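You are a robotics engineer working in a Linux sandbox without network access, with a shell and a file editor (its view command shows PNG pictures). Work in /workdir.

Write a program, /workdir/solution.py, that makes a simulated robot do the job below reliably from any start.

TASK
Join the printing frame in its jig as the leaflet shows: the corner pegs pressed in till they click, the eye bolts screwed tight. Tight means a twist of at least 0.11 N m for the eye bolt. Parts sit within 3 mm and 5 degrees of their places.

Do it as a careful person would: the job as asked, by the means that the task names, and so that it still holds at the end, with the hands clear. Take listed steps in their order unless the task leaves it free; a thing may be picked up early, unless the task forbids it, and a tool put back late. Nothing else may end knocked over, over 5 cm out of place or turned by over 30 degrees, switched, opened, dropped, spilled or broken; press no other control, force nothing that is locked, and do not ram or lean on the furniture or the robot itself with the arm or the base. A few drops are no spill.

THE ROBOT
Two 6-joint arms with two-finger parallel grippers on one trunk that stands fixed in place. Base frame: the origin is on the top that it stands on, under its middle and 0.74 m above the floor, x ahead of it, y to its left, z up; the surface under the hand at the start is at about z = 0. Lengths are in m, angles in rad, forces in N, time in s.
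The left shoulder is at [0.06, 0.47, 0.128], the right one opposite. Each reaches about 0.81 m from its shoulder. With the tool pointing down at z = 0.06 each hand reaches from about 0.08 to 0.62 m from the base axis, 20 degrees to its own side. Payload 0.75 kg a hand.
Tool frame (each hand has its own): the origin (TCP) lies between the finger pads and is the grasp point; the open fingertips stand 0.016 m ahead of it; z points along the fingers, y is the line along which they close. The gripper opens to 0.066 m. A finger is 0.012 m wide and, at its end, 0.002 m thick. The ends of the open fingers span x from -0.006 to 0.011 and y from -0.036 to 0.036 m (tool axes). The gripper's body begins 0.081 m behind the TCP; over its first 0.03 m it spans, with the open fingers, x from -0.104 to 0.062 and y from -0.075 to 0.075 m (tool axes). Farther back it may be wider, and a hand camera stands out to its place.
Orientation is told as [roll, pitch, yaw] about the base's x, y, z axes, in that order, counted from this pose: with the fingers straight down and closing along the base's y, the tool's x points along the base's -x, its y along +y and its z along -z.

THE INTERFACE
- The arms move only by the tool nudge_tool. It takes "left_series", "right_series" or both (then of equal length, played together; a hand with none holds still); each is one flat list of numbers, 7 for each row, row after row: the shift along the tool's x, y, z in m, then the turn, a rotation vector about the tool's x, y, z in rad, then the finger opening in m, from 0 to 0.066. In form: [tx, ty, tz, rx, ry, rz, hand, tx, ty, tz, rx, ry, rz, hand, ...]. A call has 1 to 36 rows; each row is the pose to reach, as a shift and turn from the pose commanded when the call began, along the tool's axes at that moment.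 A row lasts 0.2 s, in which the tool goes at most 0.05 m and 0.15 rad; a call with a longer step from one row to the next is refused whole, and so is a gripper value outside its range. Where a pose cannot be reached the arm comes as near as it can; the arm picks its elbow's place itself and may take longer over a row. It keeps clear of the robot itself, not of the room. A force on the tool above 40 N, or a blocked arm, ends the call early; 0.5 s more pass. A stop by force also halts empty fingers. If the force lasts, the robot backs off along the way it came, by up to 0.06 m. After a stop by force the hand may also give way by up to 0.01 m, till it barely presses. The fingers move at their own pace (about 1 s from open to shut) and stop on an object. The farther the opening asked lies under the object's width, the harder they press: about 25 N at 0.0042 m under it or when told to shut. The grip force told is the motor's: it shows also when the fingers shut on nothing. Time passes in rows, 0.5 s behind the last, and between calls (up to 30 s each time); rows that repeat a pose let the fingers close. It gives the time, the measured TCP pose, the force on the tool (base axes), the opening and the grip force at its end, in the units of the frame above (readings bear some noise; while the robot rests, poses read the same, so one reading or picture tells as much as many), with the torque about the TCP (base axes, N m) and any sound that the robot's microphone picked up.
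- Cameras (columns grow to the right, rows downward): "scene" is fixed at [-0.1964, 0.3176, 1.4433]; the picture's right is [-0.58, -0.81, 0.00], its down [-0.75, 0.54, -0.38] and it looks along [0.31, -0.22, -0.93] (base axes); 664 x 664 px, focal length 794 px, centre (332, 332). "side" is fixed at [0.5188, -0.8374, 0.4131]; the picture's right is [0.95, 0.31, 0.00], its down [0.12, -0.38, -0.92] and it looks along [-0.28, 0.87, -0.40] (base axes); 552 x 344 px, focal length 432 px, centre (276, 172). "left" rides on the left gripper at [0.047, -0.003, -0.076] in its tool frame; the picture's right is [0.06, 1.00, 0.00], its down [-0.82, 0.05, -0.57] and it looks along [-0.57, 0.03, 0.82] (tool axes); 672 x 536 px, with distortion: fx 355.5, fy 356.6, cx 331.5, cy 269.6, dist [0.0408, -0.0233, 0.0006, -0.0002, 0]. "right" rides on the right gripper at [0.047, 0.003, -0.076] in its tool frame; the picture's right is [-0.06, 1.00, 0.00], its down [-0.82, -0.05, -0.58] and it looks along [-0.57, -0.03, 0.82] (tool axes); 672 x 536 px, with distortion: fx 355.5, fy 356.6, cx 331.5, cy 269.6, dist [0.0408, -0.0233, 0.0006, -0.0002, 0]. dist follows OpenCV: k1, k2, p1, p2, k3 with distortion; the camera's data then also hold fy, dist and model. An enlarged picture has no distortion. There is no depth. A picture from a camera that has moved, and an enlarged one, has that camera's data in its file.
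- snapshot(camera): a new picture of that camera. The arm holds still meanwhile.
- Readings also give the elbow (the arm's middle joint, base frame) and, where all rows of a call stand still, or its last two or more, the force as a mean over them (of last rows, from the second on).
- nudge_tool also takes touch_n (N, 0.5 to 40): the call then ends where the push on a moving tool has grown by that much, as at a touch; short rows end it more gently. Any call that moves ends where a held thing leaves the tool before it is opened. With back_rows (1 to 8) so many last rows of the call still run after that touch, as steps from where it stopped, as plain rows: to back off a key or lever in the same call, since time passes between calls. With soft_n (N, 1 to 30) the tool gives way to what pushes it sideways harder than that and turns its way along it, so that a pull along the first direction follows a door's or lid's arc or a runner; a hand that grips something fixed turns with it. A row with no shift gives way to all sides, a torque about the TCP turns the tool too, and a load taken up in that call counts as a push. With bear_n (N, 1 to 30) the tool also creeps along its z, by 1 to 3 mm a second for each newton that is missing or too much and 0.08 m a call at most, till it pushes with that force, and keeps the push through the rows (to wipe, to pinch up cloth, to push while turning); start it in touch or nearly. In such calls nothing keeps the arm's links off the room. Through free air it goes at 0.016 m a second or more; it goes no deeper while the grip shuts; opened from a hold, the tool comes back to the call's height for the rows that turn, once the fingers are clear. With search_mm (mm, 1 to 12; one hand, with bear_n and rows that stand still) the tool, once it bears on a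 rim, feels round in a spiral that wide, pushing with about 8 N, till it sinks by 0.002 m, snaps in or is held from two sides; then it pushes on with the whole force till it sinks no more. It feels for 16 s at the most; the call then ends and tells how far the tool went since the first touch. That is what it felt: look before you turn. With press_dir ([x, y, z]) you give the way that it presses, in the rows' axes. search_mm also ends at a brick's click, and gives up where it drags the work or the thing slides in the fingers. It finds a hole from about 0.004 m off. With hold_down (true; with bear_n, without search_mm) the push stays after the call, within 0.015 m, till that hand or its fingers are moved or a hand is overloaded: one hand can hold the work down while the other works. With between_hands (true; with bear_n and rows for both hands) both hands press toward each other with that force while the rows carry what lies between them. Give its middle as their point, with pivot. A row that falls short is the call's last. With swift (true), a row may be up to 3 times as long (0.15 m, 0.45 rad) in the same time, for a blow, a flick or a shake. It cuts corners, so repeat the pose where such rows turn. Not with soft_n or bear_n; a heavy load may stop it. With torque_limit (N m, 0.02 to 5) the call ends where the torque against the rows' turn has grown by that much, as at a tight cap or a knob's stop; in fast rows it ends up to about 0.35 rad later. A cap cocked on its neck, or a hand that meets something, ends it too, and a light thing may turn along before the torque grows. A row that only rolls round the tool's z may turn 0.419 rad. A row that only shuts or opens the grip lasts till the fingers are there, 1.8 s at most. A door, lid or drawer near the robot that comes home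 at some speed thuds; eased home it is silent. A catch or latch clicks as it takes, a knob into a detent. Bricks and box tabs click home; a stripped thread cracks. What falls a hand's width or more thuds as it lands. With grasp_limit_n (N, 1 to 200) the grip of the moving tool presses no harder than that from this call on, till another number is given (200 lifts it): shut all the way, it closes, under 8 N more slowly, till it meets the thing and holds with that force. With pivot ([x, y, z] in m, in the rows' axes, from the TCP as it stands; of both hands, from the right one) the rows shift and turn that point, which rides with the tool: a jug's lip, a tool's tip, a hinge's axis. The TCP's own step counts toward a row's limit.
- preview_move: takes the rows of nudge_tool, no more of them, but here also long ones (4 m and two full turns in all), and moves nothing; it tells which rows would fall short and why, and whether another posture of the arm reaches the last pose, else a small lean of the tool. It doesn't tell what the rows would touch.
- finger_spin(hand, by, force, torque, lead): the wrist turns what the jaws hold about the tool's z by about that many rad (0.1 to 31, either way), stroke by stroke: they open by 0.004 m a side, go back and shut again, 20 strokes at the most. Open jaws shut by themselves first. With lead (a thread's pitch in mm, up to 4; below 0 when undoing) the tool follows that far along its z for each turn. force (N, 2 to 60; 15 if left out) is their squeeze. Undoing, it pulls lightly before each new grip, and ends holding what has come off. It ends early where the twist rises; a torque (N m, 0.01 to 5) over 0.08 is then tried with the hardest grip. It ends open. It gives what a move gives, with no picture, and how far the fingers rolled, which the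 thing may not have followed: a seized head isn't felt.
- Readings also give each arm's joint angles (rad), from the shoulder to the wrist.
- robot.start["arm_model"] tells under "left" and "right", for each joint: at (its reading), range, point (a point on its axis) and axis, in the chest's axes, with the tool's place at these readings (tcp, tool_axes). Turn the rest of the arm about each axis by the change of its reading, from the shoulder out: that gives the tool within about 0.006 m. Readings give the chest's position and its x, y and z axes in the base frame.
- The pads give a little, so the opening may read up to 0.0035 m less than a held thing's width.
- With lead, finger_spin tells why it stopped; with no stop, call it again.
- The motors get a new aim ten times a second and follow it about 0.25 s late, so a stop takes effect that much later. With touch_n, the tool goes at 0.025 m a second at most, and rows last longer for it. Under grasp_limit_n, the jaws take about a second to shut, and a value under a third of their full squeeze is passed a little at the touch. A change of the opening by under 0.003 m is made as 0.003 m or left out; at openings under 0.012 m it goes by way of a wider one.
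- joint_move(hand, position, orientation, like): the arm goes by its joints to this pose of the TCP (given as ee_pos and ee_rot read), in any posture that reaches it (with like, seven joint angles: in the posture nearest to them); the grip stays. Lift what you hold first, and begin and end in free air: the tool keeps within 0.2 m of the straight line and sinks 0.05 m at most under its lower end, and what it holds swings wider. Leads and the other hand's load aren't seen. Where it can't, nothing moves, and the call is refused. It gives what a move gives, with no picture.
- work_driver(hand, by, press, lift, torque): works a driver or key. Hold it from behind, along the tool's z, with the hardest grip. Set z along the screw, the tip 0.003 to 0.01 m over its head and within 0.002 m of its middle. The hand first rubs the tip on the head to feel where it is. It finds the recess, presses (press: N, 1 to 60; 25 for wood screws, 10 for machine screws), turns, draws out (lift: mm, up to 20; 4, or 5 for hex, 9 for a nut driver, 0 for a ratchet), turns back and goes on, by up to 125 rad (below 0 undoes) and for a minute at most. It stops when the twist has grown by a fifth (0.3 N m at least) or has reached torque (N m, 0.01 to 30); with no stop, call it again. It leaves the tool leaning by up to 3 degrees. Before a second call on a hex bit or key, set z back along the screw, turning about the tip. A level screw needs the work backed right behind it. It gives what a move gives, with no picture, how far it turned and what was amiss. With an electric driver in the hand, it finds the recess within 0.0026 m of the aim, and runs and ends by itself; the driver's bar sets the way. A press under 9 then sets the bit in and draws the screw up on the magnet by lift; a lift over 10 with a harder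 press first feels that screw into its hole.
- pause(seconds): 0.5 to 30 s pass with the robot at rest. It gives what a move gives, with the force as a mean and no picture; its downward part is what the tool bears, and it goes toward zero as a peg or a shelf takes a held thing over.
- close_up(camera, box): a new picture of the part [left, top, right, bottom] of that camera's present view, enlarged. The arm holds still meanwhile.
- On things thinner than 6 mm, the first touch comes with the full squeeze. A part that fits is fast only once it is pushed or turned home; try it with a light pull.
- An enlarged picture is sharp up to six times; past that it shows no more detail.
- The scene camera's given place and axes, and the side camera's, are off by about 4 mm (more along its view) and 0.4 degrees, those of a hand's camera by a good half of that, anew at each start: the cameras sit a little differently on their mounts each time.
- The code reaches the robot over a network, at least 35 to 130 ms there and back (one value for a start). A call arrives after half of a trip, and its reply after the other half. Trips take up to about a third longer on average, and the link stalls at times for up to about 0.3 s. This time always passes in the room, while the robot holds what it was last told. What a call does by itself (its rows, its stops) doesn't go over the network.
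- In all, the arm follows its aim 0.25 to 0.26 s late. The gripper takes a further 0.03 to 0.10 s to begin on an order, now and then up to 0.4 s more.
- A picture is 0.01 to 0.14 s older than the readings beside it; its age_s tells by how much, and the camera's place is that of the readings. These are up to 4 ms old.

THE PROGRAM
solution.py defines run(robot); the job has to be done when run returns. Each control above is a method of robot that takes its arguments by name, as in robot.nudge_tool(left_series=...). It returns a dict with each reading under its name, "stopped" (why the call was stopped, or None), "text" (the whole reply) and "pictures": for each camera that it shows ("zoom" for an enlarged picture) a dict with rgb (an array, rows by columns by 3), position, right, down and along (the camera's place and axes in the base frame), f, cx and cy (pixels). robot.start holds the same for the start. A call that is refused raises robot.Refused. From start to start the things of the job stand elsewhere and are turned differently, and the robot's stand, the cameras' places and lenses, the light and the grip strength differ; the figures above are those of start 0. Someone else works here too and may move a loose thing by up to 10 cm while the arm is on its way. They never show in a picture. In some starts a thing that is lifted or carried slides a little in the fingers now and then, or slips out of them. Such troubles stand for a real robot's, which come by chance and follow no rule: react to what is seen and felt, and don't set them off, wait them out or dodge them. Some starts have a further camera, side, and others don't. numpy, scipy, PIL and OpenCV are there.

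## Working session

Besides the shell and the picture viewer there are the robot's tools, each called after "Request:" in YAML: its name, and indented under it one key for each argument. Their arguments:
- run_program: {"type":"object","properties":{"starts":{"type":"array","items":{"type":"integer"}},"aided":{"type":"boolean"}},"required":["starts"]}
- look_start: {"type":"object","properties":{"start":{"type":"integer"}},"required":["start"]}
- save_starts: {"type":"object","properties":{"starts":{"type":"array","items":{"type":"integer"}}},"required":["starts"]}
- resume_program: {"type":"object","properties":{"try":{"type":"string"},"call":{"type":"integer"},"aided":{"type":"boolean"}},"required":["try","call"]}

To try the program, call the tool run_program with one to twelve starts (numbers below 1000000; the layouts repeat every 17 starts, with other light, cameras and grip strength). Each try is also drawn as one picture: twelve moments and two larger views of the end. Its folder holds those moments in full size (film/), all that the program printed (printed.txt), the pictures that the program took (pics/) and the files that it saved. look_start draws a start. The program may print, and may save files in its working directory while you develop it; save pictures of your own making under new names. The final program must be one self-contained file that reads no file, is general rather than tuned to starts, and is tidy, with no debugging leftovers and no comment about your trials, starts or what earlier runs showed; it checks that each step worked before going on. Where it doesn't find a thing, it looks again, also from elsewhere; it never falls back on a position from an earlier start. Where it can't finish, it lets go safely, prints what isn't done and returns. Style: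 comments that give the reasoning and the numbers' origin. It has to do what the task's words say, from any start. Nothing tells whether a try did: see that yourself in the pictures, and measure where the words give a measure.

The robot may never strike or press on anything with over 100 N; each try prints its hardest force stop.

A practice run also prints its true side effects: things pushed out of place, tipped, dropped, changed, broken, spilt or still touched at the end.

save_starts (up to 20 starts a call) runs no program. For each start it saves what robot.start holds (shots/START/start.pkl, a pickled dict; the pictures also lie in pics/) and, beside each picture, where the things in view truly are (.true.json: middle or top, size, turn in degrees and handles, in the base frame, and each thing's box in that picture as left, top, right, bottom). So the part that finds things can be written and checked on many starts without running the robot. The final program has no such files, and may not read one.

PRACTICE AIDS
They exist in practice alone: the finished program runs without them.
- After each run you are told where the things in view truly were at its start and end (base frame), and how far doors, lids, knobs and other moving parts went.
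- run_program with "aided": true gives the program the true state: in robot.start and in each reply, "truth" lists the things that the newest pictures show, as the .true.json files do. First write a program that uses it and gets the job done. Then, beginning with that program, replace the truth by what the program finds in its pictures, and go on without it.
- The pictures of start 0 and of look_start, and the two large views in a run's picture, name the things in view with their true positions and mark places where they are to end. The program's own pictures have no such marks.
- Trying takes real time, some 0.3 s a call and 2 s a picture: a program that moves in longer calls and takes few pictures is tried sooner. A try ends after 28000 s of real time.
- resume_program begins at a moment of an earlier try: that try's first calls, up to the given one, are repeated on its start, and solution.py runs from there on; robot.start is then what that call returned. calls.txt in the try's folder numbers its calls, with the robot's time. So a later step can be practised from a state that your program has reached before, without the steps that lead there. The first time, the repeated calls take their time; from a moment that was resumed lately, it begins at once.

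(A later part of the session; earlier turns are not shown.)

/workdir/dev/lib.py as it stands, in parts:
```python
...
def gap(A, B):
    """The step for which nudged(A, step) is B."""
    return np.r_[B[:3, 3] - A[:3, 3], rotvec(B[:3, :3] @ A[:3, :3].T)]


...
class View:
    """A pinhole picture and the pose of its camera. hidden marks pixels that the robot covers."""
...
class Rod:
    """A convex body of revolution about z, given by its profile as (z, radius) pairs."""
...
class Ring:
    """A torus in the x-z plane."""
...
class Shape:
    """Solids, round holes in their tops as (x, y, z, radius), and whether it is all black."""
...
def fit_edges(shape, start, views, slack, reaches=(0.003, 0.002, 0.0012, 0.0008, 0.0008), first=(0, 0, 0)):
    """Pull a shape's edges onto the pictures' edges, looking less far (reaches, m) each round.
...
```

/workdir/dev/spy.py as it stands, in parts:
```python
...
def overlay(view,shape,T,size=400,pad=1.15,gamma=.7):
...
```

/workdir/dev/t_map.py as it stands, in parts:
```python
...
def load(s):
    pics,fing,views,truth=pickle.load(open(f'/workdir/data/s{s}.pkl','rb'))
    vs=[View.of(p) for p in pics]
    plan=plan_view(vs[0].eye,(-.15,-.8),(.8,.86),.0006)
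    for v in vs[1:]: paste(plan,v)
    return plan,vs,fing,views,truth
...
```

View /tmp/a.png

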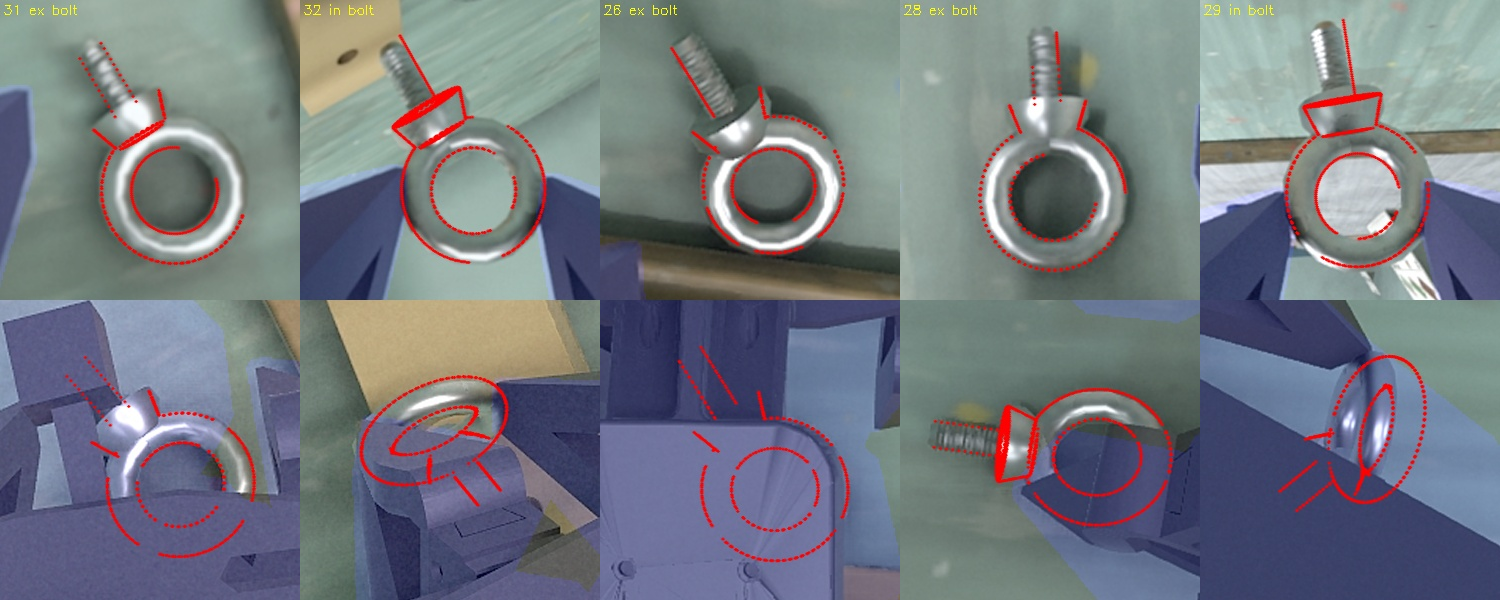

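```bash
cd /workdir/dev
cat > vt.py <<'EOF'
from lib import *
import lib,sys,glob,pickle,time,spy
spy.__dict__.update({k:v for k,v in lib.__dict__.items() if not k.startswith('__')})
from spy import overlay
np.set_printoptions(suppress=True,precision=2,linewidth=190)
def loadv(f):
    d=pickle.load(open(f,'rb'));vs=[]
    for rgb,hid,fo,c,T in d['views']:
        v=View(cv2.imdecode(rgb,1),fo,c,T);v.hidden=cv2.imdecode(hid,0);vs.append(v)
    d['views']=vs;d['f']=f;return d
def allv(pat,tag):
    for f in sorted(glob.glob('/workdir/runs/%s/v/*.pkl'%pat)):
        if tag in pickle.load(open(f,'rb'))['tag']: yield loadv(f)
def sheet(ims,cols,out='/tmp/a.png'):
    ims=list(ims)
    while len(ims)%cols: ims.append(ims[0]*0)
    cv2.imwrite(out,np.vstack([np.hstack(ims[i:i+cols]) for i in range(0,len(ims),cols)])[...,::-1])
EOF
cat > t_bolt.py <<'EOF'
from vt import *
D=list(allv('02[02]*','ex bolt'));print(len(D))
def mk(p):
    p=np.array(p)/1e3
    return Shape([Rod((p[0],p[1]),(0.015,p[1])),Rod((p[2],p[3]),(p[4],p[5])),Ring(.0317,p[6],p[7])])
def score(p):
    s=mk(p);return np.mean([fit_edges(s,d['T'],d['views'],[.002,.002,.0003,.04,.04,.1],(.0015,.001,.0008,.0008))[1] for d in D])
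p=[0,2.5,13.5,7.4,19.3,5.4,11.2,2.9]
for i,ds in((1,(0,.25,.5,.7)),(0,(-2,-1,0,1)),(2,(-1,-.5,0,.5)),(3,(-.4,0,.4,.8)),(5,(-.4,0,.4,.8)),(6,(-.3,0,.3)),(7,(-.3,-.15,0,.2))):
    r=[score(p[:i]+[p[i]+x]+p[i+1:]) for x in ds];print(i,ds,np.array(r)*100);p[i]+=ds[int(np.argmax(r))]
print(p);s=mk(p);ims=[]
for d in D[::4]+list(allv('02[02]*','in bolt')):
    T,m,si=fit_edges(s,d['T0'],d['views'],[.002,.002,.001,.1,.1,.1]);print(gap(d['T0'],T)*1e3,m,si);ims.append(overlay(d['views'][0],s,T,360))
sheet(ims,4)
EOF
./py t_bolt.py
```

```text
19
1 (0, 0.25, 0.5, 0.7) [66.59 68.22 66.67 63.03]
0 (-2, -1, 0, 1) [64.8  65.68 68.22 68.72]
2 (-1, -0.5, 0, 0.5) [64.63 66.77 68.72 65.9 ]
3 (-0.4, 0, 0.4, 0.8) [66.57 68.72 70.16 67.63]
5 (-0.4, 0, 0.4, 0.8) [70.   70.16 70.77 70.34]
6 (-0.3, 0, 0.3) [67.5  70.77 68.74]
7 (-0.3, -0.15, 0, 0.2) [67.93 69.77 70.77 73.79]
[1, 2.75, 13.5, 7.800000000000001, 19.3, 5.800000000000001, 11.2, 3.1]
[ 0.01 -0.14 -0.53 13.09  9.21 -0.62] 0.8831515405429425 1.0
[ 1.19  0.38  0.47 31.85 48.4  26.66] 0.7782348626864827 1.0
[ -1.14   0.05   1.03  68.33 -73.82  16.2 ] 0.7233960462927624 1.0
[ 0.28 -0.1   1.6  48.88 15.28  4.3 ] 0.7442561778441273 1.0
[  1.18  -0.73   1.2   60.26   4.48 -22.29] 0.6732942741811275 1.0
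[ -0.46  -0.06   0.36  30.01 -35.62  11.  ] 0.8105141232295936 0.92
[ -0.36   1.06  -0.77   7.14  13.9  -67.35] 0.7590683336376298 0.9310344827586207
[ -1.26  -0.45   0.52 -32.99 -20.32  10.16] 0.37687846613161763 0.9035087719298246
```

View /tmp/a.png

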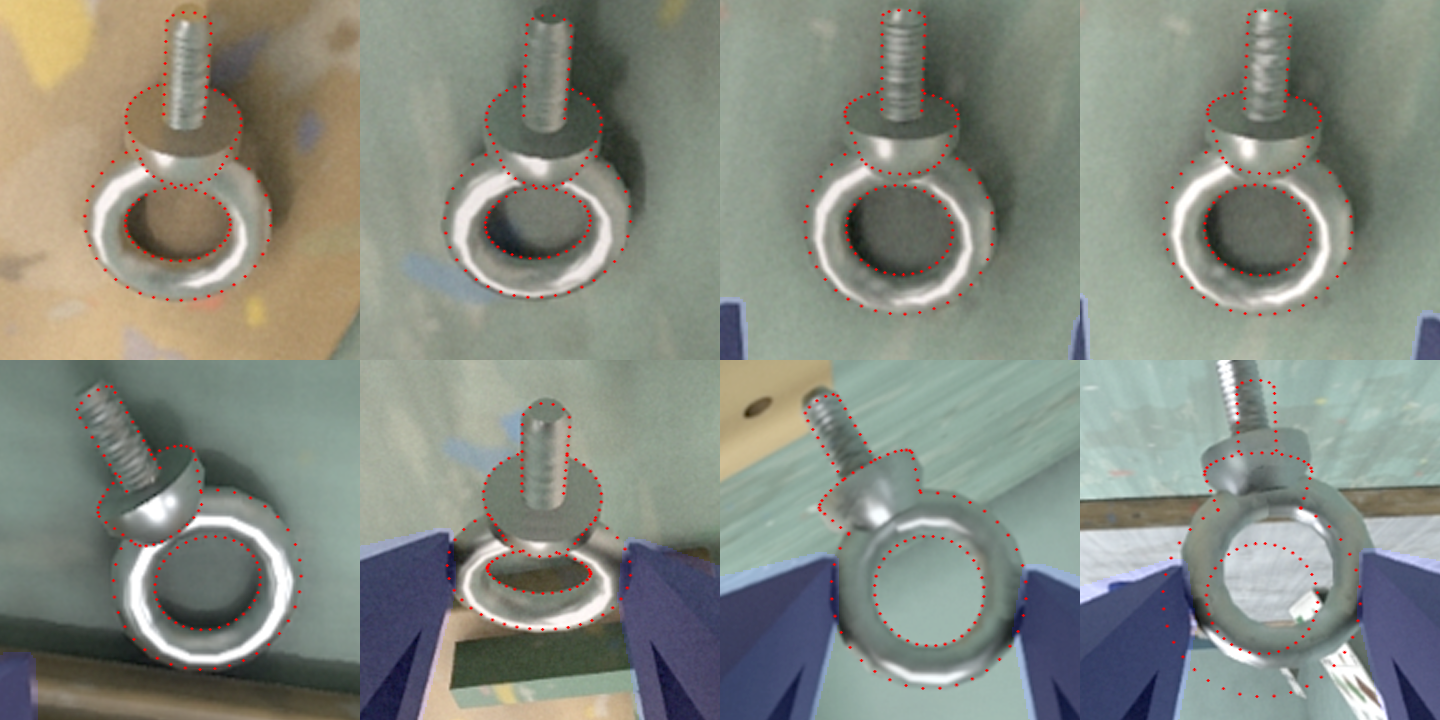

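```bash
cd /workdir && ls dev dev/parts 2>/dev/null && wc -l dev/parts/*.py dev/*.py
```

```text
dev:
__pycache__
build.py
ed.py
kin0.py
lg
lib.py
mont.py
parts
py
spy.py
surv0.py
t_bolt.py
t_cache.py
t_close.py
t_dims.py
t_find.py
t_fing.py
t_fing2.py
t_glint.py
t_joint.py
t_joint2.py
t_joint3.py
t_joint4.py
t_level.py
t_loc.py
t_map.py
t_mod.py
t_plan.py
t_small.py
tools.py
vs.py
vt.py
x_bars.py
x_dith.py
x_id.py
x_job.py

dev/parts:
a_head.py
b_geom.py
c_vision.py
d_shapes.py
e_find.py
f_locate.py
g_room.py
h_arm.py
i_look.py
j_plan.py
k_handle.py
l_job.py
    12 dev/parts/a_head.py
   123 dev/parts/b_geom.py
   167 dev/parts/c_vision.py
   431 dev/parts/d_shapes.py
   180 dev/parts/e_find.py
    87 dev/parts/f_locate.py
    96 dev/parts/g_room.py
   273 dev/parts/h_arm.py
    71 dev/parts/i_look.py
   132 dev/parts/j_plan.py
   159 dev/parts/k_handle.py
   176 dev/parts/l_job.py
     7 dev/build.py
    21 dev/ed.py
    55 dev/kin0.py
  1907 dev/lib.py
    14 dev/mont.py
    74 dev/spy.py
    21 dev/surv0.py
    14 dev/t_bolt.py
    12 dev/t_cache.py
    23 dev/t_close.py
    31 dev/t_dims.py
    22 dev/t_find.py
    17 dev/t_fing.py
    35 dev/t_fing2.py
    10 dev/t_glint.py
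    11 dev/t_joint.py
     8 dev/t_joint2.py
    23 dev/t_joint3.py
    17 dev/t_joint4.py
    14 dev/t_level.py
    33 dev/t_loc.py
    12 dev/t_map.py
    36 dev/t_mod.py
    56 dev/t_plan.py
    10 dev/t_small.py
    27 dev/tools.py
    11 dev/vs.py
    17 dev/vt.py
    39 dev/x_bars.py
    22 dev/x_dith.py
    20 dev/x_id.py
     9 dev/x_job.py
  4535 total
```

```bash
cd /workdir/dev && cat parts/a_head.py parts/b_geom.py parts/c_vision.py
```

```text
"""Join the printing frame in its jig."""
import collections
import copy
import functools
import itertools

import cv2
import numpy as np
from scipy import ndimage
from scipy.optimize import least_squares
from scipy.spatial.transform import Rotation


# ---------------------------------------------------------------- poses and kinematics

X, Y, Z = np.eye(3)
DOWN = np.diag([-1.0, 1.0, -1.0])  # the tool's axes at roll = pitch = yaw = 0
inv, norm, rad = np.linalg.inv, np.linalg.norm, np.radians


def unit(v):
    return v / np.maximum(norm(v, axis=-1, keepdims=True), 1e-12)


def wrap(angle, period=2 * np.pi):
    return (angle + period / 2) % period - period / 2


def turn(vector):
    return cv2.Rodrigues(np.asarray(vector, float))[0]


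def rotvec(R):
    return Rotation.from_matrix(R[:3, :3]).as_rotvec()


def pose(R=np.eye(3), p=(0, 0, 0)):
    T = np.eye(4)
    T[:3, :3], T[:3, 3] = R, p
    return T


def shift(p):
    return pose(p=p)


def flat(x, y, z, yaw):
    return pose(turn(Z * yaw), (x, y, z))


def heading(v):
    return np.arctan2(v[1], v[0])


def between(a, b):
    return np.arctan2(norm(np.cross(a, b)), np.dot(a, b))


def swing(a, b):
    """The shortest turn that takes direction a to direction b."""
    return turn(unit(np.cross(a, b)) * between(a, b))


def carry(T, points):
    return np.asarray(points) @ T[:3, :3].T + T[:3, 3]


def nudged(T, step):
    """T shifted by step[:3] and turned about its own origin by step[3:], in the outer axes."""
    return pose(turn(step[3:]) @ T[:3, :3], T[:3, 3] + step[:3])


def gap(A, B):
    """The step for which nudged(A, step) is B."""
    return np.r_[B[:3, 3] - A[:3, 3], rotvec(B[:3, :3] @ A[:3, :3].T)]


class Chain:
    """One arm's kinematics: waist, shoulder, elbow, then a roll-pitch-roll wrist.

    Lengths and ranges come from robot.start["arm_model"]. Its third joint is a dummy, and the
    left arm counts its three rolling joints the other way round; here both arms count alike.
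    """
    REAL = [0, 1, 3, 4, 5, 6]

    def __init__(self, model, chest):
        points = np.array(model["point"])[self.REAL] + chest
        mirror = np.sign(model["axis"][0][2])
        self.sign = np.array([mirror, 1, 1, mirror, 1, mirror])
        q = self.joints(model["at"])
        self.low, self.high = np.array(model["range"])[self.REAL].T
        self.shoulder = points[1]
        self.upper = (turn(Z * q[0]) @ turn(Y * q[1])).T @ (points[2] - points[1]) * (1, 0, 1)
        self.fore = norm(points[4] - points[2])
        self.hand = norm(np.add(model["tcp"], chest) - points[4])

    def joints(self, reading):
        return np.array(reading)[self.REAL] * self.sign

    def frames(self, q):
        """The tool's pose, a point on each joint's axis, and the axes."""
        waist = turn(Z * q[0])
        elbow = self.shoulder + waist @ turn(Y * q[1]) @ self.upper
        fore = waist @ turn(Y * (q[1] + q[2] - np.pi / 2)) @ turn(X * q[3])
        wrist = elbow + fore[:, 0] * self.fore
        R = fore @ turn(Y * q[4]) @ turn(X * q[5]) @ turn(Y * np.pi / 2)
        points = np.array([self.shoulder, self.shoulder, elbow, wrist, wrist, wrist])
        axes = np.array([Z, waist[:, 1], waist[:, 1], fore[:, 0], fore[:, 1], R[:, 2]])
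        return pose(R, wrist + R[:, 2] * self.hand), points, axes

    def tool(self, q):
        return self.frames(q)[0]

    def solve(self, T, near=None):
        """Joint angles for the tool pose T (elbow up), or None if it is too far away.

        With near, the wrist's angles are those next to it, even beyond a joint's range.
        """
        wrist = T[:3, 3] - T[:3, 2] * self.hand - self.shoulder
        out, far, upper = np.hypot(*wrist[:2]), norm(wrist), norm(self.upper)
        cosine = (upper ** 2 + far ** 2 - self.fore ** 2) / (2 * upper * far)
        if abs(cosine) > 1:
            return None
        lean = np.arctan2(out, wrist[2]) - np.arccos(cosine)
        shoulder = lean - np.arctan2(self.upper[0], self.upper[2])
        pitch = np.arctan2(out - upper * np.sin(lean), wrist[2] - upper * np.cos(lean))
        fore = turn(Z * heading(wrist)) @ turn(Y * (pitch - np.pi / 2))
        M = fore.T @ T[:3, :3] @ turn(-Y * np.pi / 2)
        q = np.array([heading(wrist), shoulder, pitch - shoulder, np.arctan2(M[1, 0], -M[2, 0]),
                      np.arccos(np.clip(M[0, 0], -1, 1)), np.arctan2(M[0, 1], M[0, 2])])
        return q if near is None else near + wrap(q - near)

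    def margin(self, q):
        return min((q - self.low).min(), (self.high - q).min())


# ---------------------------------------------------------------- pictures

def blur(image, sigma):
    return cv2.GaussianBlur(image, (0, 0), sigma)


def disc(radius):
    return cv2.getStructuringElement(cv2.MORPH_ELLIPSE, (2 * int(radius) + 1,) * 2)


def grow(mask, radius):
    return cv2.dilate(mask.astype(np.uint8), disc(radius)) > 0


def shrink(mask, radius):
    return cv2.erode(mask.astype(np.uint8), disc(radius)) > 0


def ground_grid(low, high, cell, z=0.0):
    """Points of a level plane; as a picture, its columns follow x and its rows y."""
    x, y = np.meshgrid(np.arange(low[0], high[0], cell, dtype=np.float32),
                       np.arange(low[1], high[1], cell, dtype=np.float32))
    return np.stack([x, y, np.full_like(x, z)], -1)


class View:
    """A pinhole picture and the pose of its camera. hidden marks pixels that the robot covers."""

    def __init__(self, rgb, focal, centre, T):
        self.rgb, self.focal, self.centre, self.T = rgb, focal, np.asarray(centre, float), T
        self.hidden = np.zeros(rgb.shape[:2], np.uint8)

    @classmethod
    def of(cls, picture):
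        # The given centre counts from the picture's corner, arrays from the first pixel's middle.
        f, centre = picture["f"], np.array([picture["cx"], picture["cy"]]) - 0.5
        axes = np.array([picture["right"], picture["down"], picture["along"]]).T
        T = pose(Rotation.from_matrix(axes).as_matrix(), picture["position"])
        view = cls(np.ascontiguousarray(picture["rgb"]), f, centre, T)
        if picture.get("dist") is not None:
            K = np.array([[f, 0, centre[0]], [0, f, centre[1]], [0, 0, 1]])
            lens = K.copy()
            lens[1, 1] = picture.get("fy", f)
            maps = cv2.initUndistortRectifyMap(lens, np.array(picture["dist"], float), None, K,
                                               view.hidden.shape[::-1], cv2.CV_32FC1)
            view.rgb = cv2.remap(view.rgb, *maps, cv2.INTER_CUBIC, borderMode=cv2.BORDER_REPLICATE)
            view.hidden = cv2.remap(view.hidden, *maps, cv2.INTER_NEAREST, borderValue=1)
        return view

    @property
    def eye(self):
        return self.T[:3, 3]

    def project(self, points):
        local = (np.asarray(points) - self.eye) @ self.T[:3, :3]
        return local[..., :2] / np.maximum(local[..., 2:], 1e-3) * self.focal + self.centre

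    def on_plane(self, pixels, z):
        xy = (np.asarray(pixels, float) - self.centre) / self.focal
        rays = xy @ self.T[:3, :2].T + self.T[:3, 2]
        return self.eye + rays * (z - self.eye[2]) / np.minimum(rays[..., 2:], -1e-3)

    def scale(self, point):
        """Pixels to the metre at that point."""
        return self.focal / max((point - self.eye) @ self.T[:3, 2], 0.02)

    def sample(self, pixels):
        """Colours at a 2-D array of pixel positions, and which of them are really seen."""
        pixels = np.clip(pixels, -9, 9999).astype(np.float32)
        colours = cv2.remap(self.rgb, pixels, None, cv2.INTER_LINEAR,
                            borderMode=cv2.BORDER_REPLICATE)
        hidden = cv2.remap(self.hidden, pixels, None, cv2.INTER_NEAREST, borderValue=1)
        return colours.astype(np.float32), hidden == 0

    def without(self, bodies, margin=0):
        view = copy.copy(self)
        view.hidden = self.hidden.copy()
        view.hide(bodies, margin)
        return view

    def softened(self, sigma):
        """A copy that may be sampled sparsely without aliasing."""
        view = copy.copy(self)
        if sigma > 0.6:
            view.rgb = blur(self.rgb, sigma)
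        return view

    def look_at(self, points):
        return self.sample(self.project(points))

    def hide(self, bodies, margin=0):
        """Mark what convex bodies (each given by its corners) cover."""
        for corners in bodies:
            depth = (corners - self.eye) @ self.T[:3, 2] - 0.01
            front, back = depth > 0, depth <= 0
            if not front.any():
                continue
            # What lies behind the camera is cut off, 1 cm ahead of it.
            share = (depth[front, None] / (depth[front, None] - depth[back]))[..., None]
            cut = corners[front, None] * (1 - share) + corners[back] * share
            pixels = self.project(np.vstack([corners[front], cut.reshape(-1, 3)]))
            hull = cv2.convexHull(np.clip(pixels, -3e4, 3e4).round().astype(np.int32))
            cv2.fillConvexPoly(self.hidden, hull, 1)
            if margin:
                cv2.polylines(self.hidden, [hull], True, 1, 2 * margin)


def plan_view(eye, low, high, cell):
    """A blank view from the same eye, looking straight down, to paste several pictures into."""
    size = np.ceil(np.subtract(high, low) / cell).astype(int)
    centre = ((eye[0] - low[0]) / cell, (high[1] - eye[1]) / cell)
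    view = View(np.zeros((size[1], size[0], 3), np.uint8), eye[2] / cell, centre,
                pose(np.diag([1.0, -1.0, -1.0]), eye))
    view.hidden[:] = 1
    return view


def paste(plan, view):
    """Both share one eye, so a homography maps one on the other whatever the depth."""
    rows, columns = view.hidden.shape
    corners = np.float32([[0, 0], [columns, 0], [columns, rows], [0, rows]])
    H = cv2.getPerspectiveTransform(corners, np.float32(plan.project(view.on_plane(corners, 0))))
    size = plan.hidden.shape[::-1]
    seen = shrink(cv2.warpPerspective(1 - view.hidden, H, size, flags=cv2.INTER_NEAREST), 2)
    plan.rgb[seen] = cv2.warpPerspective(view.rgb, H, size, flags=cv2.INTER_CUBIC)[seen]
    plan.hidden[seen] = 0


def grain(colours, usable):
    """The fine pattern of a surface, free of exposure, colour cast and soft shadows.

    Band-passed logarithms of brightness and of two colour ratios; tanh keeps a few hard edges
    from outvoting the faint streaks and paint spots.
    """
    r, g, b = np.moveaxis(np.log(colours + 8), -1, 0)
    weight = usable.astype(np.float32)
    channels = np.stack([(r + g + b) / 3, 1.5 * (r - g), (r + g) / 2 - b], -1) * weight[..., None]
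    fine, wide = (blur(channels, s) / (blur(weight, s)[..., None] + 1e-3) for s in (1.0, 5.0))
    return np.tanh((fine - wide) / 0.06) * weight[..., None]


def match_patches(first, second, usable, reach, half=18, stride=18):
    """Where patches of first lie in second: (row, column, shift, sharpness of the peak)."""
    found = []
    share = cv2.blur(usable.astype(np.float32), (2 * half + 1,) * 2)
    edge = half + reach
    for i in range(edge, len(first) - edge, stride):
        for j in range(edge, first.shape[1] - edge, stride):
            if share[i, j] < 0.65 or not usable[i, j]:
                continue
            score = cv2.matchTemplate(second[i - edge:i + edge + 1, j - edge:j + edge + 1],
                                      first[i - half:i + half + 1, j - half:j + half + 1],
                                      cv2.TM_CCORR_NORMED)
            _, best, _, (u, v) = cv2.minMaxLoc(score)
            if best < 0.4 or min(u, v) == 0 or max(u, v) == 2 * reach:
                continue
            s = score[v - 1:v + 2, u - 1:u + 2].astype(float)
            cross = (s[0, 2] + s[2, 0] - s[0, 0] - s[2, 2]) / 4
            bend = np.array([[2 * best - s[1, 0] - s[1, 2], cross],
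                             [cross, 2 * best - s[0, 1] - s[2, 1]]])
            if np.linalg.det(bend) > 1e-6:
                slope = np.array([s[1, 2] - s[1, 0], s[2, 1] - s[0, 1]]) / 2
                offset = np.array([u, v]) - reach + np.clip(np.linalg.solve(bend, slope), -1, 1)
                found.append((i, j, offset, np.linalg.cholesky(bend / (1.1 - best)).T))
    return found
```

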